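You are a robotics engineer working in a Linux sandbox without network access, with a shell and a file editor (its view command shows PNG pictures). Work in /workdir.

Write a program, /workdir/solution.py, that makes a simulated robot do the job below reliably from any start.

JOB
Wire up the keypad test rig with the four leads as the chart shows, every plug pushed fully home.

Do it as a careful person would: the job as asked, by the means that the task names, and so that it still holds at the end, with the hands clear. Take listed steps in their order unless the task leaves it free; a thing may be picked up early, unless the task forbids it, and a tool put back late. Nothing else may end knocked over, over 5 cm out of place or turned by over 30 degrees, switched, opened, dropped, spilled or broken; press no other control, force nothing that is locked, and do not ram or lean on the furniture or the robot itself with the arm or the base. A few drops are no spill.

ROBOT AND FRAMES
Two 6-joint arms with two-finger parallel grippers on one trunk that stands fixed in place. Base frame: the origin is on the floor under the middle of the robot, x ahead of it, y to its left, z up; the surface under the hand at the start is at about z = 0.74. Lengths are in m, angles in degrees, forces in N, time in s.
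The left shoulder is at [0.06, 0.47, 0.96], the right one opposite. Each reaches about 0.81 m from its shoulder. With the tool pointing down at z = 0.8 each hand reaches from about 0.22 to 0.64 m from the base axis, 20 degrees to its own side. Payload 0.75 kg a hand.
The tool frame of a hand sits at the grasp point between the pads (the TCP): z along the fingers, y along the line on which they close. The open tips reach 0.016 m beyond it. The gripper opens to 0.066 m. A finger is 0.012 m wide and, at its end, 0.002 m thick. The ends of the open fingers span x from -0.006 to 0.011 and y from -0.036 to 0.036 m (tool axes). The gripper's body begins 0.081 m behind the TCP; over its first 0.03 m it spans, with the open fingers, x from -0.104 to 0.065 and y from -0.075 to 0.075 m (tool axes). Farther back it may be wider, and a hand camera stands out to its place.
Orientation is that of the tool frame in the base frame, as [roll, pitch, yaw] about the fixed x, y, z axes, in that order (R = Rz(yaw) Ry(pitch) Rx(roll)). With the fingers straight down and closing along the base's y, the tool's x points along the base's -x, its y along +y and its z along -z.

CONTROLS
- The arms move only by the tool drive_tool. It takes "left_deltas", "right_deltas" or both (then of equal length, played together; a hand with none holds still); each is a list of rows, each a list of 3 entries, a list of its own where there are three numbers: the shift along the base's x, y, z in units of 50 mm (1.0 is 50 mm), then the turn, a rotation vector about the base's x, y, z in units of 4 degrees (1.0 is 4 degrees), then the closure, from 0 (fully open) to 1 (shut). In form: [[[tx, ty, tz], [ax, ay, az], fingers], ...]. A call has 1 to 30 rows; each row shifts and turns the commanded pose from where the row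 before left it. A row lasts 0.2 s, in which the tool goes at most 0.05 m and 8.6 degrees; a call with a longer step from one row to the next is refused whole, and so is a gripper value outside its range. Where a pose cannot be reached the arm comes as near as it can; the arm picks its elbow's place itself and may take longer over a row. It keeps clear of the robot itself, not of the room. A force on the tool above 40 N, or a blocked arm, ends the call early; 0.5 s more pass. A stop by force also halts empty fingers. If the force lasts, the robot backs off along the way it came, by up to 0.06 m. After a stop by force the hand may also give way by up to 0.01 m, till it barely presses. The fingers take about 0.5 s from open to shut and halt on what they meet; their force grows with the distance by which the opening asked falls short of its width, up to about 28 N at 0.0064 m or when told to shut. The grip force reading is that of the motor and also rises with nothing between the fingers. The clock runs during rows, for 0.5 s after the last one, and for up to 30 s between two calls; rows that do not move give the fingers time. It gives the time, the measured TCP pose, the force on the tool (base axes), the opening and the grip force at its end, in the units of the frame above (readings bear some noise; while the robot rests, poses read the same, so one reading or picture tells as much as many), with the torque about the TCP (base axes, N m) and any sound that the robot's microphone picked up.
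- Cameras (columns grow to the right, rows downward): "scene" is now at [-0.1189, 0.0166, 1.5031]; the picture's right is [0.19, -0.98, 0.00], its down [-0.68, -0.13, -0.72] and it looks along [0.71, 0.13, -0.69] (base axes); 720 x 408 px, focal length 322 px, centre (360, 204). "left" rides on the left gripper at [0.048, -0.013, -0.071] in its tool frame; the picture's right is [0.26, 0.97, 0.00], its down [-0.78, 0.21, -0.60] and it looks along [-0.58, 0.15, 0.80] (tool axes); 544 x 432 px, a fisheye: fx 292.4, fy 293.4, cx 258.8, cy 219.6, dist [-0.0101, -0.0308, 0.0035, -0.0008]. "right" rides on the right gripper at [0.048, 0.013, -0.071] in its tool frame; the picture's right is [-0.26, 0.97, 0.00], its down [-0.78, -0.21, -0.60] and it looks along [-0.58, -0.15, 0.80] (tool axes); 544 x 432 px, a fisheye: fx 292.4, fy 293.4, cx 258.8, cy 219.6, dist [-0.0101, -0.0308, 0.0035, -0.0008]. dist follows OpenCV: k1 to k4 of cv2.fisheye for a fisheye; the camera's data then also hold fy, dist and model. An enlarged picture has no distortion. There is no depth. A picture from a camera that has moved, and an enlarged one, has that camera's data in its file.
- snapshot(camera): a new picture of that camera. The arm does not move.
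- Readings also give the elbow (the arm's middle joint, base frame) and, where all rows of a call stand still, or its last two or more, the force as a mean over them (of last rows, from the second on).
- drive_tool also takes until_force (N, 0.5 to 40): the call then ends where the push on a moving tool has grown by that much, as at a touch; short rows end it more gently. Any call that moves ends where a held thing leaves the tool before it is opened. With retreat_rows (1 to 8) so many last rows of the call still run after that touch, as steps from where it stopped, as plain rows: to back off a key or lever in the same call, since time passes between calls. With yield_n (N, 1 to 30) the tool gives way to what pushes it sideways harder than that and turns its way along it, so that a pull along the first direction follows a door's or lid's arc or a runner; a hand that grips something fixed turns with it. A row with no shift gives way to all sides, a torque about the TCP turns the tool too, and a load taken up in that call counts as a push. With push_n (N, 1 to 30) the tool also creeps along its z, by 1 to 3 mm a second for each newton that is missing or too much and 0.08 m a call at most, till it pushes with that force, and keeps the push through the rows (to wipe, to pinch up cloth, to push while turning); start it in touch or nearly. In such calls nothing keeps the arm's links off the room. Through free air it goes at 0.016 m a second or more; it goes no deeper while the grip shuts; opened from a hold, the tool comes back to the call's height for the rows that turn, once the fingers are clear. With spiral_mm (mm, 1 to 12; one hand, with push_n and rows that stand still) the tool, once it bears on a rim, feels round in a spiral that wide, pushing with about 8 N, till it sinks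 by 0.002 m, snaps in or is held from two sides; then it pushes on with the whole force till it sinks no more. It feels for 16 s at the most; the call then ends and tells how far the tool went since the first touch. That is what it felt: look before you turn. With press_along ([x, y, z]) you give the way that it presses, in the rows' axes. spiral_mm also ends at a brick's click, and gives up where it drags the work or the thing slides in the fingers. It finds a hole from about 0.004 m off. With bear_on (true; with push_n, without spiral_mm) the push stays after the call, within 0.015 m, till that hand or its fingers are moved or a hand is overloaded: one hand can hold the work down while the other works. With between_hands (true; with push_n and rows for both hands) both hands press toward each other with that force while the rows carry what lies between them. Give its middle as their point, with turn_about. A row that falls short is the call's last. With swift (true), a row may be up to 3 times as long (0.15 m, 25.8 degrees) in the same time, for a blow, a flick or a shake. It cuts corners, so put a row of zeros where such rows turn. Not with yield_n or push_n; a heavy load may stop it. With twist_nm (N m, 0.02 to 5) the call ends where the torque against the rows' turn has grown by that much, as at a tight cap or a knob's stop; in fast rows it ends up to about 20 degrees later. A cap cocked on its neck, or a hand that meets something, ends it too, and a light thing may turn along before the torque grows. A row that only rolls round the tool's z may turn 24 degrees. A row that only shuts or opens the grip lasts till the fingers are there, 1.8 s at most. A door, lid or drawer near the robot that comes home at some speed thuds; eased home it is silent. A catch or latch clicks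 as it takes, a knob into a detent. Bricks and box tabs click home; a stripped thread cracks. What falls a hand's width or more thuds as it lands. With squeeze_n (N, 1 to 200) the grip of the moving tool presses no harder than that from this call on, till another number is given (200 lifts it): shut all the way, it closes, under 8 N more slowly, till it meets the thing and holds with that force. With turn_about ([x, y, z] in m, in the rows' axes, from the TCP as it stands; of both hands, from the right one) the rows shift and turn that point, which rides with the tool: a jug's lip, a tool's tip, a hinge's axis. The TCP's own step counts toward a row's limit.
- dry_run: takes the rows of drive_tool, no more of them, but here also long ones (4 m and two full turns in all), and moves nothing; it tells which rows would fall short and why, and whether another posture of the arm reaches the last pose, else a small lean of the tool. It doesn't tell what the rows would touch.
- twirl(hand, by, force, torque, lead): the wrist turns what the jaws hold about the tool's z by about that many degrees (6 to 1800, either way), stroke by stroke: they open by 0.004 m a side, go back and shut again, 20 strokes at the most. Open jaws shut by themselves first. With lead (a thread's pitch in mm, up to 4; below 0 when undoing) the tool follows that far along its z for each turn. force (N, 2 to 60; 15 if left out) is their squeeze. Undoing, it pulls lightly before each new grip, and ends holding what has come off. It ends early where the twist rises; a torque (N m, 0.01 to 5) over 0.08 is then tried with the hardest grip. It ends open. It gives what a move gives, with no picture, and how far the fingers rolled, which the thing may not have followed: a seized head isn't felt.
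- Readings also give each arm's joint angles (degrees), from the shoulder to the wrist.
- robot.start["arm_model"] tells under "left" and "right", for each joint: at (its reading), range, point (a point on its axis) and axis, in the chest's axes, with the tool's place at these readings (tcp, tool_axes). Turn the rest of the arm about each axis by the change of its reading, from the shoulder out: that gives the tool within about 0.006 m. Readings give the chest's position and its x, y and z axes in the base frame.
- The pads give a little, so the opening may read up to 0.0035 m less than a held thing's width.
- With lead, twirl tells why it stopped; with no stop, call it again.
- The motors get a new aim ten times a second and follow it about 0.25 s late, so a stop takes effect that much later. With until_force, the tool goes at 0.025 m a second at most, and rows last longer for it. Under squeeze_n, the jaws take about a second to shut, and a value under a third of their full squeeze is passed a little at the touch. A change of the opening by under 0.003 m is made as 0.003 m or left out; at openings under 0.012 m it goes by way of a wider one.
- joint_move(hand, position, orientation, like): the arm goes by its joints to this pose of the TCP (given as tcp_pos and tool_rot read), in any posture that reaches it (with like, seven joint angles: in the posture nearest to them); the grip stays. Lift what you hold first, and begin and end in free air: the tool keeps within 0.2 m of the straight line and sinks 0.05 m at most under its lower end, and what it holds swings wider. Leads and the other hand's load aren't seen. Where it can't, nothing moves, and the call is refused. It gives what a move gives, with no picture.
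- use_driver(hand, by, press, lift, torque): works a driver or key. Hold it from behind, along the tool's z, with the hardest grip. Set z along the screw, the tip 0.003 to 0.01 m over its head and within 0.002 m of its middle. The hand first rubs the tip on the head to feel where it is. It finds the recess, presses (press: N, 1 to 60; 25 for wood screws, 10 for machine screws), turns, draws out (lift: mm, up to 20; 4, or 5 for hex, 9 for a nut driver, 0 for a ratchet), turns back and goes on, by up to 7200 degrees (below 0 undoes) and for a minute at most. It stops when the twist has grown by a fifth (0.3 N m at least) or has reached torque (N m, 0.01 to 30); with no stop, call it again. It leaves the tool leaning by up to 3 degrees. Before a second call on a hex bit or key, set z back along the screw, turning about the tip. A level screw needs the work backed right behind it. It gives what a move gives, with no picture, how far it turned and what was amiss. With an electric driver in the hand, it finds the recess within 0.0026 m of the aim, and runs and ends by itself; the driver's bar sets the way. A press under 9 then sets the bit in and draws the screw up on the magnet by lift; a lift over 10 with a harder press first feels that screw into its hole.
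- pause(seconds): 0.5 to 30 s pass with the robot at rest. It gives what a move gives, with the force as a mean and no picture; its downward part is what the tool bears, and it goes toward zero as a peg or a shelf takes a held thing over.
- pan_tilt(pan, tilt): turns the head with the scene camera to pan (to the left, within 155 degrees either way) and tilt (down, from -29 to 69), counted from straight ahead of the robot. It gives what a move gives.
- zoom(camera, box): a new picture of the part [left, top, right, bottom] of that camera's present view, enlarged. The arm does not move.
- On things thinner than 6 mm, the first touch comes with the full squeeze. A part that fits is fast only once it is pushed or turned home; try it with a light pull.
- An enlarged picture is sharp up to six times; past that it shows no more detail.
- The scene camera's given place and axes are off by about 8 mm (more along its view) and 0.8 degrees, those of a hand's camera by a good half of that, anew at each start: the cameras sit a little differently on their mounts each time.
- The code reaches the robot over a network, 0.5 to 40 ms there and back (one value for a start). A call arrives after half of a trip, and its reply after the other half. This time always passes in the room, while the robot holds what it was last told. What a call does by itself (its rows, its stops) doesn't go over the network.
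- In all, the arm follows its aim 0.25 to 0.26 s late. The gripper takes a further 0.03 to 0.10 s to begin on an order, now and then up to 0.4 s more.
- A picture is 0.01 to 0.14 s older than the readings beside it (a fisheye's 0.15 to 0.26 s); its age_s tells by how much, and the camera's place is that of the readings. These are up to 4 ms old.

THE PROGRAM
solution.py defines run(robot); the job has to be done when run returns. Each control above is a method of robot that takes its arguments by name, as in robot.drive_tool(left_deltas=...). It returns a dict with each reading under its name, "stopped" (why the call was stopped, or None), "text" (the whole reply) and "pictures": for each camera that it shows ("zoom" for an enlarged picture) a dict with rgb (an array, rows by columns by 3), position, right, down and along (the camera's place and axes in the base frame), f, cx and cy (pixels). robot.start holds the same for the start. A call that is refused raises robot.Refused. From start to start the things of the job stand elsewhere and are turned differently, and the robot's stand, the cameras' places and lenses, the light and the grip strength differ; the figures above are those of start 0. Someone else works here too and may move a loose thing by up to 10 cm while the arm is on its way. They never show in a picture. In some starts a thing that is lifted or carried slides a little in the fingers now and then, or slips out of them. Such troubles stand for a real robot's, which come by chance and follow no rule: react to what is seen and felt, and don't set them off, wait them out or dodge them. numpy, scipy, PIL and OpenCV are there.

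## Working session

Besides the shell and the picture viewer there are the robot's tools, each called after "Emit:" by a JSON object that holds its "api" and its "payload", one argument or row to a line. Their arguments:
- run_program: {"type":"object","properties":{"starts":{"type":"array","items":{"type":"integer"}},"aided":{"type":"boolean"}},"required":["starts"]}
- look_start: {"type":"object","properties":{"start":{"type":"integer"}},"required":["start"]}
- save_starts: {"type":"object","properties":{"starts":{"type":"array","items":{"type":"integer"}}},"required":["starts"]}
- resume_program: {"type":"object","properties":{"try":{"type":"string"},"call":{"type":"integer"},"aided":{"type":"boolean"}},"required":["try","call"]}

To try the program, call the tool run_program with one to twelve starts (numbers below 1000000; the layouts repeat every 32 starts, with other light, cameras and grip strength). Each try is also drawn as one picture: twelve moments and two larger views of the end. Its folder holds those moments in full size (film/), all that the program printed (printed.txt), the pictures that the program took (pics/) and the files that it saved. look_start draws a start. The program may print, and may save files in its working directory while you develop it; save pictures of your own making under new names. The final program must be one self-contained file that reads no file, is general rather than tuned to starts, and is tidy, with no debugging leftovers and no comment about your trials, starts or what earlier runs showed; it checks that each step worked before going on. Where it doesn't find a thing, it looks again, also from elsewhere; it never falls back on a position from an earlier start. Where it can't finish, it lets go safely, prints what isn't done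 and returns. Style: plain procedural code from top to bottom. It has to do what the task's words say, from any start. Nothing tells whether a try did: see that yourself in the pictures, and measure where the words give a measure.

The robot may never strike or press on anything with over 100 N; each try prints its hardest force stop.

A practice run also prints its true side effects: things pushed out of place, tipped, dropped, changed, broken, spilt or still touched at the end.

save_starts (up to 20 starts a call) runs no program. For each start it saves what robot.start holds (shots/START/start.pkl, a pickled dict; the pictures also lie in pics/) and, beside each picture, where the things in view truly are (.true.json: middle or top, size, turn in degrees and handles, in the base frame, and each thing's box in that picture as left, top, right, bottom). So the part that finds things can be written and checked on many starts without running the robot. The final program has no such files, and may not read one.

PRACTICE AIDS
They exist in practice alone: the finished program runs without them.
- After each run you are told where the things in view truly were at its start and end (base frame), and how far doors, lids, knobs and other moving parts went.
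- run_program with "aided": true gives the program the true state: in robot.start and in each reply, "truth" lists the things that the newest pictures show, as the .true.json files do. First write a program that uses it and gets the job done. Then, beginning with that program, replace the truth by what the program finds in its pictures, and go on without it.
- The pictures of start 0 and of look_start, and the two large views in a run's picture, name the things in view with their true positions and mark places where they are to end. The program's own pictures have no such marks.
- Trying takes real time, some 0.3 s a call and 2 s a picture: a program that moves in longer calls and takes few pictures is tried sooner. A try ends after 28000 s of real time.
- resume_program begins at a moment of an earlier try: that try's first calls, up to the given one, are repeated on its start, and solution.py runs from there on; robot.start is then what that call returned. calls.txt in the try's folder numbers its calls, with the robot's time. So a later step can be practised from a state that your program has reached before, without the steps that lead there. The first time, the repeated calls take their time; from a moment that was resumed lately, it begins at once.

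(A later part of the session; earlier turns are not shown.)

View /tmp/a.png

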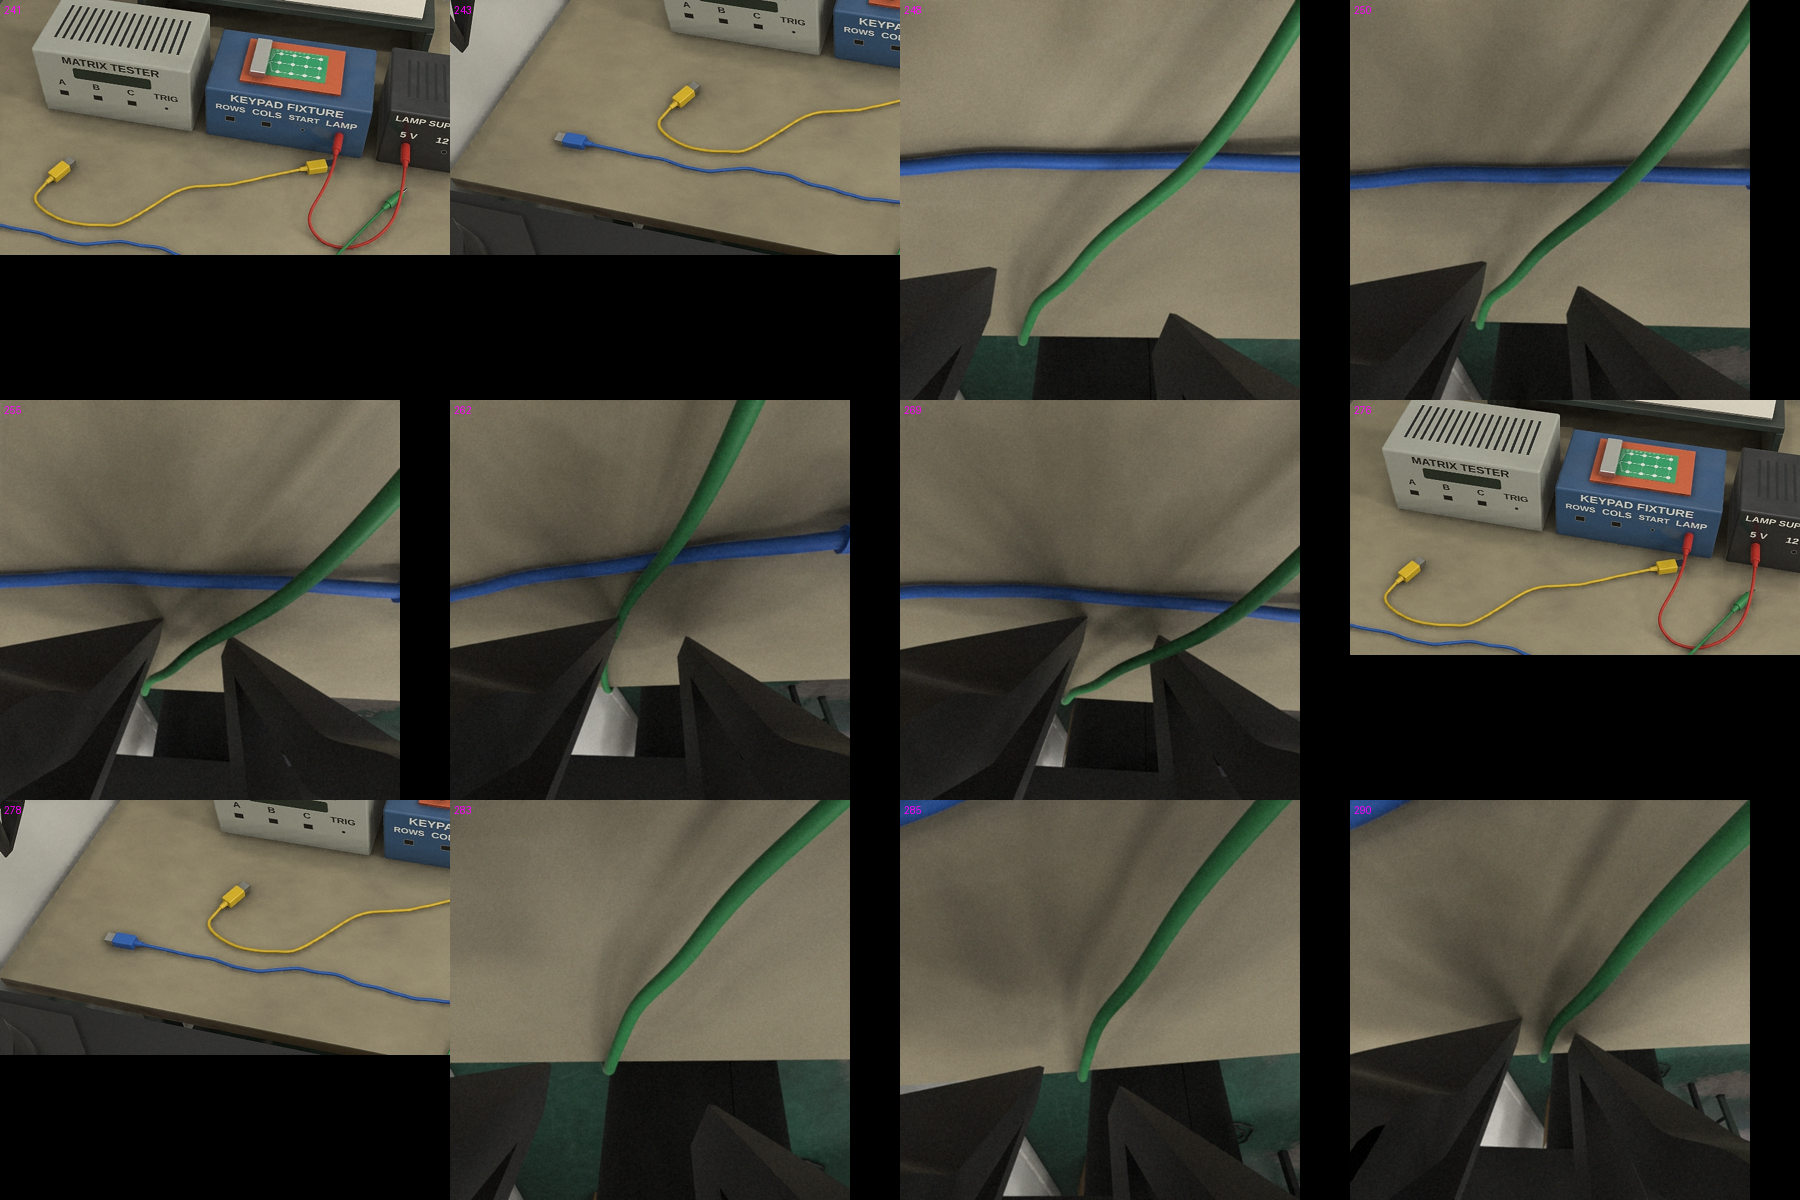

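```bash
cd /workdir; sed -n 420,860p solution.py
```

```text
def bench_map(pictures, rig):
    """The bench from above, put together from pictures of one camera; rig is the rig's pose in that camera."""
    points = apply(rig, map_point(*np.mgrid[:MAP_SIZE[0], :MAP_SIZE[1]][::-1]))
    view, best = np.zeros((*MAP_SIZE, 3), np.uint8), np.full(MAP_SIZE, 1.0)
    for picture in pictures:
        pixels = project(picture, points)
        off_centre = np.abs(2 * pixels / picture["rgb"].shape[1::-1] - 1).max(2)
        nearer = off_centre < best
        view[nearer], best[nearer] = sample(picture["rgb"], pixels)[nearer], off_centre[nearer]
    return view


def lead_scores(view, bench):
    scores = {colour: colour_score(cv2.GaussianBlur(view, (0, 0), 0.7), bench, colour) for colour in HUES}
    strongest = np.max(list(scores.values()), axis=0)
    for score in scores.values():
        score[(score < strongest) | (view.max(2) < 0.3 * max(bench))] = 0
        score[:5] = 0
    return scores


def plug_kernel(colour, heading):
    """Weights that give about 1 on a plug with this heading, and about a half on a piece of cable."""
    rows, columns = np.mgrid[-30:31, -30:31] * CELL
    along = -rows * np.cos(heading) - columns * np.sin(heading)
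    across = np.abs(rows * np.sin(heading) - columns * np.cos(heading))
    half = PLUGS[colour]["half"][0]
    zones = [(0.55, (np.abs(along) < 0.012) & (across < half - 0.0005) & (across > 0.003)),
             (0.2, (np.abs(along) < 0.012) & (across <= 0.003)),
             (0.25, (along < -0.016) & (along > -0.03) & (across < 0.002)),
             (-0.4, (np.abs(along) < 0.014) & (across > half + 0.004) & (across < half + 0.008)),
             (-0.2, (along < -0.018) & (along > -0.026) & (across > 0.0065) & (across < 0.01)),
             (-0.4, (along > 0.018) & (along < 0.028) & (across < half))]
    return sum(weight * zone / zone.sum() for weight, zone in zones).astype(np.float32)


def find_plugs(scores, colour):
    """Poses in the rig frame of what looks like plugs on the bench, with how well each shows."""
    lead = np.clip((scores[colour] - 0.2) / 0.35, 0, 1)
    crossing = cv2.dilate(np.max([scores[other] for other in PLUGS if other != colour], axis=0), np.ones((3, 3))) > 0.3
    bridged = cv2.morphologyEx(lead, cv2.MORPH_CLOSE, cv2.getStructuringElement(cv2.MORPH_ELLIPSE, (13, 13)))
    lead[crossing] = bridged[crossing]
    headings = np.radians(np.arange(0, 360, 10))
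    fits = np.array([cv2.filter2D(lead, -1, plug_kernel(colour, h), borderType=cv2.BORDER_CONSTANT) for h in headings])
    best, plugs = fits.max(0), []
    best[:7] = 0
    for _ in range(5):
        _, quality, _, (column, row) = cv2.minMaxLoc(best)
        if quality < (0.68 if plugs else 0.6):
            break
        k, r, c = np.nonzero((fits > quality - 0.06) & (best > 0))
        same = (np.hypot(r - row, c - column) < 8) & (np.cos(headings[k] - headings[fits[:, row, column].argmax()]) > 0)
        weight = (fits[k, r, c] - quality + 0.06) * same
        axes = turn(UP * np.angle(weight @ np.exp(1j * headings[k])))
        middle = map_point(weight @ c / weight.sum(), weight @ r / weight.sum())
        tip = middle + axes[:, 0] * (BODY / 2 + PLUGS[colour]["pin"])
        if tip[0] < 0.004 or tip[1] > 0.39:  # otherwise it sits in a socket
            plugs.append((frame(axes, middle + axes[:, 0] * BODY / 2), quality))
        front, rear = np.round(map_cell(middle + np.outer([0.008, -0.026], axes[:, 0]))).astype(int).tolist()
        cv2.line(best, front, rear, 0.0, 20)
    return plugs


OPEN_GAP = 0.066
FINGERS_DOWN = np.diag([-1.0, 1.0, -1.0])
JOINTS = [0, 1, 3, 4, 5, 6]
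STIFFNESS = np.array([85, 210, 300, 50, 50, 40])  # N m / rad
SHOULDERS = {"left": np.array([0.06, 0.47, 0.96]), "right": np.array([0.06, -0.47, 0.96])}
ARM_LENGTH = 0.606
WRIST = np.array([0.0, 0.0, -0.2])  # in the tool frame
AHEAD = np.array([1.0, 0.0, 0.0])
# All that is known so far; the entries named in OWN are those of the hand in use.
OWN = ("hand", "closure", "mount", "bias", "local")
state = {}


def use_hand(hand):
    """Makes this the hand that moves, readings and plans refer to."""
    state["hands"][state["hand"]] = {key: state[key] for key in OWN}
    state.update(state["hands"][hand])


def call(control, **arguments):
    reply = getattr(state["robot"], control)(**arguments)
    if "left_tcp_pos" in reply:
        state["reading"] = reply
    return reply


def read(name):
    return state["reading"][state["hand"] + "_" + name]


def read_pose():
    return frame(Rotation.from_euler("xyz", read("tool_rot"), degrees=True).as_matrix(), read("tcp_pos"))


def as_read(pose, bias):
    """What the arm reads with the tool at a pose of the rig frame; bias holds the turn and the shift between them."""
    return frame(bias[:3, :3] @ pose[:3, :3], pose[:3, 3] + bias[:3, 3])


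def tool_pose():
    """The tool in the rig frame."""
    pose, bias = read_pose(), state["bias"]
    return frame(bias[:3, :3].T @ pose[:3, :3], pose[:3, 3] - bias[:3, 3])


def learn_bias(pose):
    """Sets the bias from the pose in the rig frame at which the tool is seen to be."""
    reading = read_pose()
    state["bias"] = frame(reading[:3, :3] @ pose[:3, :3].T, reading[:3, 3] - pose[:3, 3])


def hand_camera():
    return tool_pose() @ inverse(state["mount"])


def finger_gap():
    return read("finger_gap")


def arm_pose(changes):
    """The tool's pose by the arm's model with the joints turned on by so many rad, and its Jacobian."""
    model, angles = state["robot"].start["arm_model"][state["hand"]], read("joint angles")
    link, axes, points = frame(np.eye(3), state["reading"]["chest position"]), [], []
    for joint, change in zip(JOINTS, changes):
        axis, point = np.array(model["axis"][joint]), np.array(model["point"][joint])
        axes.append(link[:3, :3] @ axis)
        points.append(apply(link, point))
        swing = turn(axis * (np.radians(angles[joint] - model["at"][joint]) + change))
        link = link @ frame(swing, point - swing @ point)
    tool = frame(link[:3, :3], apply(link, model["tcp"]))
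    return tool, np.vstack([np.cross(axes, tool[:3, 3] - points).T, np.transpose(axes)])


def wind_up(load):
    """How far the command has to lie beyond the tool for the soft joints to put this force and torque on it."""
    tool, jacobian = arm_pose(np.zeros(6))
    return difference(tool, arm_pose(jacobian.T @ load / STIFFNESS)[0])


def difference(start, goal):
    return np.r_[goal[:3, 3] - start[:3, 3], turn_vector(goal[:3, :3] @ start[:3, :3].T)]


def shifted(pose, shift):
    return frame(pose[:3, :3], pose[:3, 3] + shift)


def aim(heading, tilt, roll=0.0):
    """Tool axes with the fingers tilted toward a heading and closing across it (degrees)."""
    return Rotation.from_euler("ZXY", [heading, roll, -tilt], degrees=True).as_matrix() @ FINGERS_DOWN


def aim_angles(pose, around=0.0):
    """Heading, tilt and roll of the tool, with the heading within half a turn of a given one."""
    heading, roll, tilt = Rotation.from_matrix(pose[:3, :3] @ FINGERS_DOWN).as_euler("ZXY", degrees=True)
    return np.array([(heading - around + 180) % 360 - 180 + around, -tilt, roll])


def posture(pose):
    """Bearing and distance of the wrist from the shoulder, and how far the tool bends down from the forearm."""
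    x, y, z = offset = apply(pose, WRIST) - SHOULDERS[state["hand"]]
    radius, distance = np.hypot(x, y), np.linalg.norm(offset)
    forearm = np.arccos(min(1.0, distance / ARM_LENGTH)) - np.arctan2(z, radius)
    tool = np.arctan2(-pose[2, 2], pose[:2, 2] @ offset[:2] / radius)
    return np.degrees(np.arctan2(y, x)), distance, np.degrees(tool - forearm)


def path(start, goal, pace):
    """Poses up to the goal, at most pace metres apart; the tilt gives way where the wrist would stretch and flip."""
    first, last = (aim_angles(pose, posture(pose)[0]) for pose in (start, goal))
    count = int(max(np.linalg.norm(goal[:3, 3] - start[:3, 3]) / pace, np.abs(last - first).sum() / 6)) + 1
    poses = []
    for share in np.arange(1, count + 1) / count:
        angles, place = first + share * (last - first), start[:3, 3] + share * (goal[:3, 3] - start[:3, 3])
        while angles[1] > 0 and posture(frame(aim(*angles), place))[2] < 5:
            angles[1] -= 1
        poses.append(frame(aim(*angles), place))
    return poses


def drive(steps, **options):
    """Plays steps (shift in m, turn in rad) with the hand's present closure."""
    rows = []
    for step in np.array(steps, float):
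        parts = int(max(np.linalg.norm(step[:3]) / 0.045, np.degrees(np.linalg.norm(step[3:])) / 8)) + 1
        row = [(step[:3] / parts / 0.05).tolist(), (np.degrees(step[3:]) / parts / 4).tolist(), state["closure"]]
        rows += [row] * parts
    for first in range(0, len(rows), 30):
        reply = call("drive_tool", **{state["hand"] + "_deltas": rows[first:first + 30]}, **options)
        if reply["stopped"]:
            break
    return reply


def rest(rows):
    return [np.zeros(6)] * rows


def travel(*goals, pace=0.025):
    """Moves the hand through poses of the base frame, reckoned from its reading; tells whether nothing stopped it."""
    poses = [read_pose()]
    for goal in goals:
        poses += path(poses[-1], goal, pace)
    return not drive(list(map(difference, poses, poses[1:])) + rest(2))["stopped"]


def move(*goals, pace=0.025):
    """The same for poses of the rig frame."""
    return travel(*(as_read(goal, state["bias"]) for goal in goals), pace=pace)


def want_gap(gap):
    state["closure"] = float(np.clip(1 - gap / OPEN_GAP, 0, 1))


def set_gap(gap):
    want_gap(gap)
    drive(rest(3))


def close_up(camera, point, half):
    """An enlarged picture that shows half metres around a point given in the camera's axes."""
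    lens = state["lens"][camera]
    size = np.array(lens["rgb"].shape[1::-1])
    extent = lens["f"] * half / np.linalg.norm(point) * (size / size[1] if camera == "scene" else np.ones(2))
    extent = np.minimum(extent * max(1.0, size[0] / 12 / extent[0]), size / 2)
    middle = np.clip(project(lens, point), extent, size - extent)
    box = np.r_[middle - extent, middle + extent].round(1).tolist()
    return call("zoom", camera=camera, box=box)["pictures"]["zoom"]


PARKED = {"left": frame(aim(0, 0), [0.24, 0.50, 1.0]), "right": frame(aim(0, 0), [0.26, -0.38, 1.0])}
OVER_BENCH = {"left": 0.35, "right": -0.1}  # y at which a hand has the bench below it
REACH = 0.578
TRAVEL_Z = 0.115


def grasp_pose(tilt, swing=0.0, roll=0.0):
    """The tool in the frame of a plug on the bench, with the fingers' lower corners down at the bench."""
    rotation = aim(swing, tilt, roll)
    return frame(rotation, [-0.014, 0, 0] + aim(swing, 0, roll) @ [0.006, 0, 0.006] - rotation @ [0.007, 0, 0.016])


def calibrate():
    """Finds how the hand's camera sits to its fingertips, and the colour of the bench in that camera."""
    nominal = state["mount"]
    for x, aside, z in ((0.27, 0.05, 0.90), (0.30, 0.0, 0.90), (0.27, -0.05, 0.92)):
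        want_gap(0.04)
        travel(frame(aim(0, 0), [x, OVER_BENCH[state["hand"]] + aside, z]))
        picture = close_up(state["hand"], apply(nominal, [0, 0, 0.008]), 0.045)
        rgb = picture["rgb"].astype(np.float32)
        bench = np.median(rgb[100:220, 140:400].reshape(-1, 3), axis=0)
        dark = np.clip(3 - 4 * rgb.mean(2) / bench.mean(), 0, 1).astype(np.float32)
        shape = finger_shape(finger_gap())
        guess, _ = spot_shape(picture, dark, shape, nominal)
        mount, share = fit_shape(picture, dark, shape, guess, np.array([0.005] * 3 + [0.01] * 3),
                                 (0.005, 0.003, 0.0015, 0.0008, 0.0005))
        if share > 0.6:
            state["mount"], state["bench"][state["hand"]] = mount, bench
            return True
    return False


def boxes_picture(rig):
    return close_up("scene", apply(rig, [-0.02, 0.08, 0]), 0.18)


def survey_rig():
    """Finds the boxes, learns their fronts and reads the chart, all with the head's camera."""
    sketch, patches = sketch_faces()
    for pan, tilt in ((12, 46), (0, 42), (25, 44), (-20, 44), (45, 44)):
        call("pan_tilt", pan=pan, tilt=tilt)
        wide = state["lens"]["scene"] = call("snapshot", camera="scene")["pictures"]["scene"]
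        place, likely = spot_rig(wide, sketch)
        if likely < 0.5:
            continue
        guess = inverse(camera_pose(wide)) @ frame(np.eye(3), place)
        pictures = [close_up("scene", apply(guess, [0, box[0], 0.02]), 0.095) for box in BOXES]
        seen, points = fit_faces(pictures, guess, np.full(6, 0.03), detail(sketch, 1.6), patches,
                                 reaches=(40, 12, 5, 4), least=0.5, blur=1.6)
        if len(points) < 0.8 * len(patches):
            continue
        wiring = chart_wiring(close_up("scene", apply(seen, [0.28, 0.04, 0.23]), 0.2), seen)
        if wiring is None:
            continue
        face = face_view(pictures[0], seen)
        for picture, (middle, width, *_) in list(zip(pictures, BOXES))[1:]:
            column = int(texel(middle + width / 2 + 0.01, 0)[0])
            face[:, column:] = face_view(picture, seen)[:, column:]
        known = detail(face)
        printed = np.zeros(FACE_SIZE, np.uint8)
        for u, v, w, h in patches[:-len(SOCKETS)]:
            printed[v - h + 4:v + h - 3, u - w + 4:u + w - 3] = 1
        corners = cv2.goodFeaturesToTrack(known, 400, 0.02, 9, mask=printed, blockSize=9).reshape(-1, 2)
        marks = np.vstack([np.hstack([corners.astype(int), np.full((len(corners), 2), 10)]), patches[-len(SOCKETS):]])
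        sockets = {name: face_point(patch[:2] + peak(likeness(known, detail(sketch), patch, 3))[1])
                   for name, patch in zip(SOCKETS, patches[-len(SOCKETS):])}
        floor = np.stack(np.meshgrid(np.arange(-0.25, -0.03, 0.01), np.arange(-0.2, 0.35, 0.01), [-SOCKET_HEIGHT]), -1)
        bench = sample(wide["rgb"], project(wide, apply(seen, floor[:, :, 0])))
        state["bench"]["scene"] = np.median(bench, axis=(0, 1))
        state.update(rig_place=place, rig_in_head=seen, face=face, marks=marks, sockets=sockets, wiring=wiring,
                     empty=boxes_picture(seen)["rgb"])
        return True
    return False


def seat_pose(name, back, roll):
    """Pose in the rig's frame of a plug whose body lies this far before a socket."""
    return frame(turn([np.radians(roll), 0, 0]), state["sockets"][name] - [back, 0, 0])


def local_bias(point):
    """The bias of the arm's readings as it was found nearest to a point of the rig frame."""
    name = min(state["local"], key=lambda name: abs(SOCKETS[name] - point[1]), default=None)
    return state["local"][name] if name else frame(np.eye(3), state["rig_place"])


def posture_at(tool):
    """The arm's posture for a pose of the rig frame."""
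    return posture(as_read(tool, local_bias(tool[:3, 3])))


def least_roll(name, grasp):
    """How far to roll a round plug for the arm to reach its socket with neither elbow nor wrist stretched."""
    step = -5 if state["hand"] == "left" else 5
    for roll in range(0, 10 * step, step):
        distance = posture_at(seat_pose(name, 0, roll) @ grasp)[1]
        next_bend = posture_at(seat_pose(name, 0.05, roll + step) @ grasp)[2]
        if name not in SOCKET_RADIUS or distance < REACH - 0.033 or (next_bend < 11 and distance < REACH):
            break
    return roll


def best_tilt(name):
    """The tilt of the fingers for a socket: less where the wrist would come near to being stretched."""
    return 26 if posture_at(seat_pose(name, 0.04, 0) @ grasp_pose(26))[2] > 10 else 20


def register(name, distance):
    """Looks at a socket with the empty hand, from afar and from near, to learn the bias of the readings just there."""
    grasp = grasp_pose(best_tilt(name))
    for back, up, reaches in ((distance, 0.025, (110, 16, 5)), (0.035, 0.0, (24, 8, 4))):
        move(shifted(seat_pose(name, back, least_roll(name, grasp)) @ grasp, UP * up))
        guess = inverse(hand_camera())
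        picture = close_up(state["hand"], apply(guess, state["sockets"][name] + [0, 0, 0.015]), 0.09)
        pose, points = fit_faces([picture], guess, np.array([0.05] * 3 + [0.02] * 3), detail(state["face"]),
                                 state["marks"], reaches, 0.7)
        if len(points) < 14:
            return
        learn_bias(inverse(pose) @ state["mount"])
        state["local"][name], state["hand_for"][name] = state["bias"], state["hand"]


def park():
    """Takes the hand up and then out of the view of the head's camera."""
    pose = read_pose()
    if np.linalg.norm(difference(pose, PARKED[state["hand"]])[:3]) > 0.03:
        travel(shifted(pose, UP * max(0.0, TRAVEL_Z - tool_pose()[2, 3])), PARKED[state["hand"]], pace=0.04)


def take_on(hand, names, farthest):
    """Gets a hand ready for those of these sockets that have none yet and need its wrist no farther out than this."""
    use_hand(hand)
    if all(name in state["hand_for"] for name in names) or not (hand in state["bench"] or calibrate()):
        return
    want_gap(OPEN_GAP)
    for distance, name in itertools.product((0.08, 0.1, 0.12), names):
        if name not in state["hand_for"] and posture_at(seat_pose(name, 0, 0) @ grasp_pose(26))[1] < farthest:
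            state["bias"] = local_bias(state["sockets"][name])
            register(name, distance)
    if state["local"]:
        move(shifted(tool_pose(), [-0.06, 0, 0.12]))
    park()


def begin(robot):
    """Parks both hands, makes out the rig and shares its sockets out to the hands; tells whether that worked."""
    state.clear()
    state.update(robot=robot, reading=robot.start, lens=dict(robot.start["pictures"]), bench={}, hands={}, hand_for={},
                 snapped={}, seated={}, tried=[])
    for hand in SHOULDERS:
        state.update(hand=hand, closure=0.0, bias=np.eye(4), local={})
        state["mount"] = inverse(camera_pose(state["lens"][hand])) @ read_pose()
        state["hands"][hand] = {key: state[key] for key in OWN}
    for hand in ("right", "left"):
        use_hand(hand)
        park()
    if not survey_rig():
        return False
    # The leftmost socket has little print around it, so it isn't the one to begin with.
    names = [name for name in SOCKETS if any(name in ends for ends in state["wiring"].values())]
    names[:2] = names[1::-1]
    for hand, farthest in (("left", 0.662), ("right", 0.62), ("left", 0.7)):
        take_on(hand, names, farthest)
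    state["hand_for"] = {name: state["hand_for"].get(name, "left") for name in names}
    return bool(state["local"])


BENCH_MIDDLE = -0.14  # x in the rig frame
CABLE_GAP = 0.022
CARRY_HEIGHT = 0.075
PLATFORM_EDGE, PLATFORM_TOP = 0.18, 0.84
# Rail, camera, motor with wrist, and sensor housing: lower and upper corners in the tool frame.
HAND_BLOCKS = [([-0.02, -0.076, -0.104], [0.032, 0.076, -0.078]), ([0.043, -0.03, -0.095], [0.067, 0.03, -0.071]),
               ([-0.04, -0.04, -0.22], [0.04, 0.04, -0.104]), ([-0.11, -0.022, -0.145], [-0.06, 0.022, -0.105])]


def block_edges(low, high):
    axes = [np.linspace(a, b, int((b - a) / 0.008) + 2) for a, b in zip(low, high)]
    points = np.stack(np.meshgrid(*axes), -1).reshape(-1, 3)
    return points[(np.isclose(points, low) | np.isclose(points, high)).sum(1) >= 2]


@functools.lru_cache(maxsize=None)
def hand_points(gap):
    fingers = [finger_slice(gap, side, back) for side in (-1, 1) for back in np.arange(0, 0.07, 0.0085)]
    knuckles = ([-0.005, -gap / 2 - 0.036, -0.07], [0.03, gap / 2 + 0.036, -0.03])
    return np.vstack(fingers + [block_edges(*block) for block in HAND_BLOCKS + [knuckles]])


def obstacles():
    """Lower and upper corners, in the rig frame, of the boxes, the keypad, the wall, the robot and seated plugs."""
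    blocks = [([0, middle - width / 2, -1], [BOX_DEPTH, middle + width / 2, lid]) for middle, width, lid, *_ in BOXES]
    blocks += [([0.015, -0.115, -1], [BOX_DEPTH, 0.115, 0.085]), ([-1, 0.54, -1], [1, 1, 1])]
    rig = local_bias([0, 0.1, 0])
    blocks += [([-1, -1, -1], [PLATFORM_EDGE + 0.01 - rig[0, 3], 1, PLATFORM_TOP + 0.01 - rig[2, 3]])]
    blocks += [([-0.05, SOCKETS[name] - 0.008, -0.012], [0, SOCKETS[name] + 0.008, 0.007]) for name in state["seated"]]
    return np.array(blocks)


def wrist_turn(tool):
    """How far the hand is turned from the arm's bearing at this pose of the rig frame."""
    pose = as_read(tool, local_bias(tool[:3, 3]))
    bearing = posture(pose)[0]
    return aim_angles(pose, bearing)[0] - bearing


def usable(tool, gap, blocks):
```

```bash
cd /workdir; sed -n 860,1250p solution.py
```

```text
def usable(tool, gap, blocks):
    """Whether the arm reaches this pose of the rig frame, with the hand clear of everything."""
    _, distance, bend = posture_at(tool)
    if not (0.17 < distance < REACH - 0.004 and 8 < bend < 117 and abs(wrist_turn(tool)) < 162):
        return False
    points = apply(tool, hand_points(gap))
    return np.maximum(blocks[:, :1] - points, points - blocks[:, 1:]).max(2).min() > 0.008


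def grasp_gap(colour):
    return 2 * PLUGS[colour]["half"][0] + 0.011


def cable_grasp(heading, roll):
    """The tool in the frame of a piece of cable, with the fingers' lower corners at the cable's middle."""
    rotation = aim(heading, 22, roll)
    return frame(rotation, -rotation @ [0.005, 0, 0.016])


def covered(mask, pose, xs, ys):
    """The share of a patch in a pose's plane that a mask of the bench map covers."""
    points = np.stack(np.meshgrid(xs, ys, [0.0]), -1)[:, :, 0]
    return sample(mask, map_cell(apply(pose, points))).mean()


def footprint(plug, rear, front, half):
    """A mask of the bench map for a strip along a plug."""
    corners = map_cell(apply(plug, [[rear, -half, 0], [front, -half, 0], [front, half, 0], [rear, half, 0]]))
    return cv2.fillConvexPoly(np.zeros(MAP_SIZE, np.float32), np.round(corners).astype(np.int32), 1)


def plan_grasp(colour, plug, tilt, clutter, blocks):
    """The best way to take a plug so that it can be pushed home: its cost and the tool in the plug's frame."""
    gap = grasp_gap(colour)
    rolls = (0, 8, -8, 16, -16) + (() if PLUGS[colour]["flat"] else (22, -22))
    between = np.arange(-gap / 2 - 0.002, gap / 2 + 0.0025, 0.001)
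    hemmed = covered(clutter, plug, np.arange(-0.025, -0.006, 0.001), between)
    crossed = covered(clutter, plug, np.arange(-0.04, 0.014, 0.001), np.arange(-0.01, 0.0105, 0.001))
    for swing, roll in sorted(itertools.product((0, 8, -8, 15, -15), rolls), key=lambda pair: np.hypot(*pair)):
        grasp = grasp_pose(tilt, swing, roll)
        if usable(plug @ grasp, gap + 0.006, blocks):
            return np.hypot(swing, roll) / 8 + min(150 * hemmed, 9) + min(50 * crossed, 2), grasp
    return None


def suited_grasp(colour, plug, grasp):
    """The tool's pose for a planned grasp, leant to suit a flat plug that doesn't lie flat; None if it can't be."""
    tilt, planned = aim_angles(grasp)[1:]
    roll = np.degrees(np.arctan2(plug[2, 1], plug[2, 2]))
    level, faces = nudged(plug, [-np.radians(roll), 0, 0, 0, 0, 0]), (roll + 90) % 180 - 90
    if not PLUGS[colour]["flat"] or abs(faces - planned) < 20:
        return level @ grasp
    ways = []
    for swing, lean, lower in itertools.product((0, 8, -8, 15, -15), range(-42, 43, 6), (0, 4)):
        askew = abs(lean - faces)
        cost = askew if askew < 23 else 100 + abs(askew - 90)  # failing the narrow sides, the broad ones
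        if cost < 123:
            cost += 0.8 * abs(lean) + abs(swing) + 3 * lower
            ways.append((cost, level @ grasp_pose(tilt - lower, swing, lean)))
    ways.sort(key=lambda way: way[0])
    blocks = obstacles()
    return next((tool for _, tool in ways if usable(tool, grasp_gap(colour), blocks)), None)


def trace_cable(score, plug):
    """Poses along the cable, 0.01 m apart from the plug's sleeve on, each with its x toward the plug."""
    score = cv2.GaussianBlur(score, (0, 0), 1.2)
    point, heading = apply(plug, [-BODY - SLEEVE, 0, 0]), np.arctan2(plug[1, 0], plug[0, 0])
    bends, poses, hidden = np.radians(np.arange(-48, 49, 4)), [], 0
    while len(poses) < 30 and hidden < 3:
        backs = -np.stack([np.cos(heading + bends), np.sin(heading + bends), 0 * bends], -1)
        seen = sample(score, map_cell(point + backs[:, None] * np.array([0.008, 0.01, 0.013])[:, None])).mean(1)
        best = np.argmax(seen - 0.15 * np.abs(bends) + 0.15 * (bends == 0) * (seen.max() < 0.2))
        hidden = hidden + 1 if seen[best] < 0.2 else 0
        point, heading = point + 0.01 * backs[best], heading + bends[best]
        poses.append(frame(turn(UP * heading), point))
    return poses[:len(poses) - hidden]


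def clearance(mask):
    """For each cell of the bench map, the distance to what a mask covers; below zero within that."""
    outside, inside = (cv2.distanceTransform(np.uint8(part), cv2.DIST_L2, 3) for part in (mask == 0, mask != 0))
    return (outside - inside) * np.float32(CELL)


def side_of(colour, other):
    """1 if the other lead's sockets all lie to the left of this one's, -1 if to the right, 0 if they lie among them."""
    own, far = ([SOCKETS[name] for name in state["wiring"][lead]] for lead in (colour, other))
    return (min(far) > max(own)) - (max(far) < min(own))


def fenced_off(colour, scores):
    """A mask of where a plug, if lifted, would link its lead with a seated one that is too far off to give it slack."""
    fenced = np.zeros(MAP_SIZE, bool)
    ys = MAP_CORNER[1] - CELL * np.arange(MAP_SIZE[1])
    for other, ends in state["wiring"].items():
        side = side_of(colour, other)
        if side and len(seated_ends(other)) == 2:
            near = np.abs(ys - np.mean([SOCKETS[name] for name in ends])) < 0.22
            loop = cv2.morphologyEx(np.uint8((scores[other] > 0.3) & near), cv2.MORPH_OPEN, np.ones((3, 3)))
            before = np.logical_or.accumulate(loop[::-1], axis=0)[::-1]
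            fenced |= np.logical_or.accumulate(before[:, ::-side], axis=1)[:, ::-side]
    return np.float32(fenced)


def unit(vectors):
    return vectors / np.maximum(np.linalg.norm(vectors, axis=-1, keepdims=True), 1e-9)


def plan_drag(plug, name, held_at, length, room, then=None):
    """Places to take the held part of a lead, best first: how ill its plug would lie for a socket, and the pose."""
    goals = np.stack(np.meshgrid(np.arange(-0.22, -0.09, 0.02), np.arange(-0.3, 0.41, 0.02)), -1).reshape(-1, 2)
    goals = np.vstack([goals, held_at[:2]])
    rear, front = (np.tile(apply(plug, [x, 0, 0])[:2], (len(goals), 1)) for x in (-BODY - SLEEVE, 0))
    for start, end in [(held_at[:2], goals)] + ([] if then is None else [(goals, then[:2])]):
        for share in np.linspace(0, 1, 30):
            hand = start + share * (end - start)
            rear = hand + unit(rear - hand) * np.minimum(np.linalg.norm(rear - hand, axis=1, keepdims=True), length)
            front = rear + unit(front - rear) * (BODY + SLEEVE)
    axis = unit(front - rear)
    middle = front - axis * BODY / 2
    rig = local_bias([0, 0.1, 0])
    wrist = middle - 0.09 * axis + rig[:2, 3] - SHOULDERS[state["hand_for"][name]][:2]
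    cramped = (np.maximum(middle[:, 0] + 0.11, 0) + np.maximum(max(-0.24, 0.3 - rig[0, 3]) - middle[:, 0], 0)
               + np.maximum(np.abs(middle[:, 1] - 0.05) - 0.37, 0)
               + np.maximum(np.linalg.norm(wrist, axis=1) - REACH + 0.05, 0)
               + 0.2 * np.maximum(-(unit(wrist) * axis).sum(1) - 0.8, 0))
    free = sample(room, map_cell(middle)[None])[0]
    costs = 100 * (cramped + 0.7 * np.maximum(0.035 - free, 0)) + 5 * np.linalg.norm(goals - held_at[:2], axis=1)
    headings = np.arctan2(*(rear - goals).T[::-1])
    return [(costs[i], frame(turn(UP * headings[i]), [*goals[i], held_at[2]])) for i in np.argsort(costs)]


def plan_draw(colour, name, plug, grasp, far_plug, room, blocks):
    """Where to take a plug on the way to its socket so that the other plug comes to lie well: cost, tool pose."""
    rear = apply(plug, [-BODY - SLEEVE, 0, 0])
    far_end, = set(state["wiring"][colour]) - {name}
    then = state["sockets"][name] - 0.09 * AHEAD
    for cost, goal in plan_drag(far_plug, far_end, rear, PLUGS[colour]["cable"] - 0.02, room, then):
        tool = shifted(plug @ grasp, goal[:3, 3] - rear + CARRY_HEIGHT * UP)
        if usable(tool, 0.016, blocks):
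            return cost, tool
    return 10, None


def note(colour, kind, pose):
    state["tried"].append((colour, kind, pose[:3, 3]))


def tried(colour, kind, pose=None):
    """How often this was noted for a lead since one of its plugs last went home: at a place, or anywhere."""
    return sum(pose is None or np.linalg.norm(pose[:3, 3] - place) < 0.025
               for lead, noted, place in state["tried"] if (lead, noted) == (colour, kind))


def plan_pinch(cable, clutter, blocks):
    """The best way to pinch a piece of cable: cost, the tool in the cable's frame, and the opening of the fingers."""
    ways = itertools.product((0, 180), (0, 20, -20, 40, -40), (0, 12, -12, 22, -22))
    for end, swing, roll in sorted(ways, key=lambda way: np.hypot(way[1], 2.5 * way[2])):
        gap = CABLE_GAP + 0.00025 * abs(swing)
        grasp = cable_grasp(end + swing, roll)
        between = nudged(cable, [0, 0, np.radians(swing), 0, 0, 0])
        hemmed = covered(clutter, between, np.arange(-0.008, 0.0085, 0.001), np.linspace(-1, 1, 35) * (gap / 2 + 0.003))
        if hemmed < 0.005 and usable(cable @ grasp, gap, blocks):
            return np.hypot(swing, 2.5 * roll) / 20, grasp, gap
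    return None


def seated_ends(colour):
    return [state["sockets"][name] for name in state["wiring"][colour] if name in state["seated"]]


def plan_tug(colour, name, plug, score, clutter, room, blocks):
    """The best way to pull a plug free by its cable: cost, the cable's pose, how to pinch it, and the tool's goal."""
    anchors, plans = seated_ends(colour), []
    for count, cable in list(enumerate(trace_cable(score, plug), 1))[1::2]:
        length = 0.01 * count
        spare = PLUGS[colour]["cable"] - length
        pinch = plan_pinch(cable, clutter, blocks) if spare > 0.12 else None
        if pinch is None:
            continue
        effort, grasp, gap = pinch
        level = cable_grasp(180 * round(aim_angles(grasp)[0] / 180), 0)
        for cost, goal in plan_drag(plug, name, cable[:3, 3], length, room)[:80]:
            slack = all(np.linalg.norm(goal[:3, 3] - anchor) < spare - 0.04 for anchor in anchors)
            if not (slack and 0.035 < np.linalg.norm(difference(cable, goal)[:3]) < (0.14 if anchors else 0.25)):
                continue
            tools = [tool for tool in (goal @ level, goal @ grasp, frame(cable[:3, :3], goal[:3, 3]) @ grasp)
                     if usable(tool, gap, blocks) and abs(wrist_turn(tool) - wrist_turn(cable @ grasp)) < 120]
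            if tools:
                cost += effort + 4 * length + 8 * tried(colour, "tug", cable)
                plans.append((cost, cable, grasp, gap, tools[0]))
                break
    return min(plans, key=lambda plan: plan[0], default=None)


def plan_lean(colour, pose, blocks):
    """A clear place to lean far over with a plug and then take it leaning the other way: side, tool pose."""
    ways = []
    xs, ys = np.arange(-0.2, -0.11, 0.02), np.arange(-0.04, 0.33, 0.03)
    for x, y, swing, side in itertools.product(xs, ys, (0, 25, -25), (-1, 1)):
        place = np.array([x, y, 0.007 - SOCKET_HEIGHT])
        if any(np.linalg.norm(place - anchor) > PLUGS[colour]["cable"] - 0.05 for anchor in seated_ends(colour)):
            continue
        heading = posture_at(frame(FINGERS_DOWN, place))[0] + swing
        tool = frame(aim(heading, 0, 52 * side), place)
        tool = shifted(tool, UP * (0.006 - SOCKET_HEIGHT - apply(tool, hand_points(0.013))[:, 2].min()))
        if usable(tool, 0.03, blocks) and usable(frame(aim(heading, 22, -30 * side), place), 0.03, blocks):
            room = min(sample(state["room"], map_cell(place)[None, None])[0, 0], 0.035)
            turning = abs(wrist_turn(tool) - wrist_turn(pose))
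            cost = 10 * np.linalg.norm(place - pose[:3, 3]) - 200 * room + turning / 60 + 2 * tried(colour, side)
            ways.append((cost, side, tool))
    return min(ways, key=lambda way: way[0])[1:] if ways else None


def finger_cover(gap):
    """Convex parts, in the tool's frame, that take in the fingers and all beside them."""
    return [np.vstack([part, part + [0.002, 0.05 * np.sign(part[0, 1]), 0]])
            for parts in finger_shape(gap) for part in parts]


def see_plug(colour, guess, half, sigma, rolls=(0,)):
    """Looks at a plug with the hand's camera; gives its pose in the rig frame, how well it fits, and the picture."""
    camera = hand_camera()
    guess = inverse(camera) @ guess
    picture = close_up(state["hand"], apply(guess, [-0.012, 0, 0]), half)
    score = colour_score(picture["rgb"], state["bench"][state["hand"]], colour)
    shown, hiding = plug_shape(colour)
    pose, share = guess, -1.0
    for roll in rolls:
        rolled = nudged(guess, [np.radians(roll), 0, 0, 0, 0, 0])
        for start in (rolled, spot_shape(picture, score, (shown, hiding), rolled)[0]):
            fingers = [apply(inverse(start) @ state["mount"], part) for part in finger_cover(finger_gap() - 0.001)]
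            fit = fit_shape(picture, score, (shown, hiding + fingers), start, np.array(sigma))
            if fit[1] > share + (0.12 if roll and share > 0.5 else 0.03):
                pose, share = fit
        if share > 0.8 or not PLUGS[colour]["flat"]:
            break
    return camera @ pose, share, picture


def holds(colour):
    width = 2 * PLUGS[colour]["half"][0]
    return width - 0.0028 < finger_gap() < width + 0.0015


def holds_on_edge(colour):
    return not holds(colour) and abs(finger_gap() - 2 * PLUGS[colour]["half"][1]) < 0.003


def see_held(colour, held):
    """The pose in the tool's frame of the plug between the fingers (None if it isn't seen), and the picture."""
    twist = 0.03 if PLUGS[colour]["flat"] else 0.001
    for _ in range(3):
        if not holds(colour):
            break
        seen, share, picture = see_plug(colour, tool_pose() @ held, 0.04, [twist, 0.12, 0.03, 0.005, 0.002, 0.005])
        before, held = held, inverse(tool_pose()) @ seen
        if share > 0.8 or (share > 0.5 and np.linalg.norm(difference(before, held)[:3]) < 0.002):
            return held, picture
    return None, None


def slopes(rgb):
    """Directions of the edges in a picture, much the same however strong the edges are."""
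    grey = cv2.GaussianBlur(np.log(cv2.cvtColor(rgb, cv2.COLOR_RGB2GRAY).astype(np.float32) + 25), (0, 0), 0.8)
    slope = np.stack(np.gradient(grey), -1)
    return slope / np.sqrt((slope ** 2).sum(2, keepdims=True) + 0.12 ** 2)


def match_socket(picture, name, colour, held, reach):
    """Matches what shows of a socket and its label between the fingers; gives the likeness and how far off it is."""
    half = PLUGS[colour]["half"]
    pin = block_edges([0, -half[0], -half[1]], [PLUGS[colour]["pin"], half[0], half[1]])
    pin = pin * [1, 0.8, 0.65] if PLUGS[colour]["flat"] else pin * [1, 0.5, 0.5]
    plug = [apply(held, part) for part in plug_shape(colour)[0] + [pin]]
    hidden = silhouette(picture, finger_cover(finger_gap() - 0.001) + plug, state["mount"])
    u, v = np.round(texel(*state["sockets"][name][1:])).astype(int)
    rows, columns = np.mgrid[v - 70:v + 22, u - 50:u + 50]
    pixels = project(picture, apply(inverse(hand_camera()), face_point(np.stack([columns, rows], -1))))
    shown = cv2.erode(sample(1 - hidden, pixels), np.ones((5, 5))).astype(np.float32)
    seen = slopes(sample(cv2.GaussianBlur(picture["rgb"], (0, 0), 1.8), pixels)) * shown[..., None]
    known = slopes(state["face"][v - 70 - reach:v + 22 + reach, u - 50 - reach:u + 50 + reach])
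    energy = cv2.matchTemplate((known ** 2).sum(2), shown, cv2.TM_CCORR) + 20
    likely, shift = peak(cv2.matchTemplate(known, seen, cv2.TM_CCORR) / np.sqrt(energy * ((seen ** 2).sum() + 20)))
    return likely, np.r_[0, shift * TEXEL]


def stands_out(picture, name, colour):
    """How far a plug's body stands off its socket, by what has changed in the head's picture; None if it is gone."""
    change = np.abs(picture["rgb"].astype(np.float32) - state["empty"]).max(2)
    score = np.clip(change / np.float32(0.5 * state["bench"]["scene"].max()), 0, 1)
    rig, shape = state["rig_in_head"], plug_shape(colour)
    sigma = np.array([0.01, 0.02, 0.02, 0.01, 0.0003, 0.0002])
    fits = [fit_shape(picture, score, shape, rig @ seat_pose(name, back, 0), sigma, (0.005, 0.003, 0.002))
            for back in (0.002, 0.008)]
    pose = max(fits, key=lambda fit: fit[1])[0]
    filled = score[silhouette(picture, shape[0][:1], pose) > 0] > 0.3
    return -(inverse(rig) @ pose)[0, 3] if filled.sum() > 0.6 * filled.size else None


STRIDE = 0.0025
DETENT = 0.005  # the last stretch, which takes the firm push
FIRM = 21  # N, the hardest push on a plug
LOOSE = 0.002  # a plug that stands out farther no longer holds


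def tip_offset(colour, name, held):
    """Where the held plug's tip lies from the mouth of a socket."""
    return apply(tool_pose() @ held, [PLUGS[colour]["pin"], 0, 0]) - state["sockets"][name]


def line_of_sight(name):
    return unit(state["sockets"][name] + 0.01 * UP - hand_camera()[:3, 3])


def see_mouth(colour, name, held):
    """Looks at the held plug and its socket and corrects the bias; gives the plug in the tool's frame, or None."""
    held, picture = see_held(colour, held)
    if held is not None:
        likely, shift = match_socket(picture, name, colour, held, 12)
        ray = line_of_sight(name)
        if likely > 0.17:
            state["bias"] = shifted(state["bias"], shift - ray * (ray @ shift))
    return held


def well_held(held):
    """Whether the plug sits in the fingers so that it can be pushed home."""
    if held is None:
        return False
    grasp = inverse(held)
    return 12 < aim_angles(grasp)[1] < 40 and -0.021 < apply(grasp, [0.002, 0, 0.016])[0] < -0.008


def line_up(colour, name, held, roll):
    """Steers the held plug till its tip is just before the socket; gives the plug in the tool's frame, or None."""
    for distance in (0.046, 0.038, 0.031, 0.025, 0.02, 0.016, 0.0125, 0.009):
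        if distance > 0.022:
            move(seat_pose(name, PLUGS[colour]["pin"] + distance, roll) @ inverse(held), pace=0.006)
        else:
            drive([np.r_[-(tip_offset(colour, name, held) + distance * AHEAD) * [1, 0.7, 0.7], 0, 0, 0]] + rest(2))
        if distance in (0.038, 0.02, 0.009):
            held = see_mouth(colour, name, held)
            if not well_held(held):
                return None
    return held


def spring(held, force):
    """The wind-up of the joints that puts this force on the held plug without canting it."""
    return wind_up(np.r_[force, np.cross(read_pose()[:3, :3] @ held[:3, 3], force)])


def rocking(colour, held, push, sway):
    """Offsets of the command that lead the plug's rear once round its tip while it is pushed."""
    arm = -read_pose()[:3, :3] @ apply(held, [PLUGS[colour]["pin"], 0, 0])
    offsets = []
    for side in sway * np.vstack([ring(0, 1, 8)[:, [0, 2, 1]], np.zeros(3)]):
        lean = np.cross(side, AHEAD) * np.radians(2)
        offsets.append(np.r_[np.cross(lean, arm), lean] + spring(held, push * AHEAD + 2 * side))
    return np.array(offsets)


def push_home(colour, name, held, target, least_depth, most, sway):
    """Feeds the plug in, rocks it under a growing push and takes the push off again; tells whether it snapped."""
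    tip, progress, push, snapped = tip_offset(colour, name, held), STRIDE, 0.0, False
    for _ in range(40):
        before = spring(held, push * AHEAD) - np.r_[progress * AHEAD, 0, 0, 0]
        error = target - tip[1:]
        centring = np.r_[0, 0.6 * (error - np.clip(error, -0.0008, 0.0008) * (push > 1 or tip[0] > 0.002)), 0, 0, 0]
        if push < 3:
            push += (STRIDE - progress) / spring(held, AHEAD)[0]
        else:
            push += 2.0 if sway else 1.0
        offsets = rocking(colour, held, push, sway) if sway and push > 5 else [spring(held, push * AHEAD)]
        reply = drive(np.diff([before, *(offsets + centring[None])], axis=0))
        progress, tip = (tip_offset(colour, name, held) - tip)[0], tip_offset(colour, name, held)
        snapped = "heard: snap" in reply["text"]
        if reply["stopped"]:
            return snapped
        astray = np.linalg.norm(tip[1:]) > 0.006 or tip[0] > PLUGS[colour]["pin"] + 0.007
        if snapped or astray or push > (most if tip[0] > least_depth else 11):
            break
    pushes = np.r_[push, [push + 3 * snapped] * 3, np.linspace(push, 0, 6), 0]
    reply = drive(np.diff([spring(held, newtons * AHEAD) for newtons in pushes], axis=0))
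    return snapped or "heard: snap" in reply["text"]


def press_in(colour, name, held, target, least_depth):
    """Pushes till the plug snaps, once more if it sticks in the hole; tells whether it snapped."""
```

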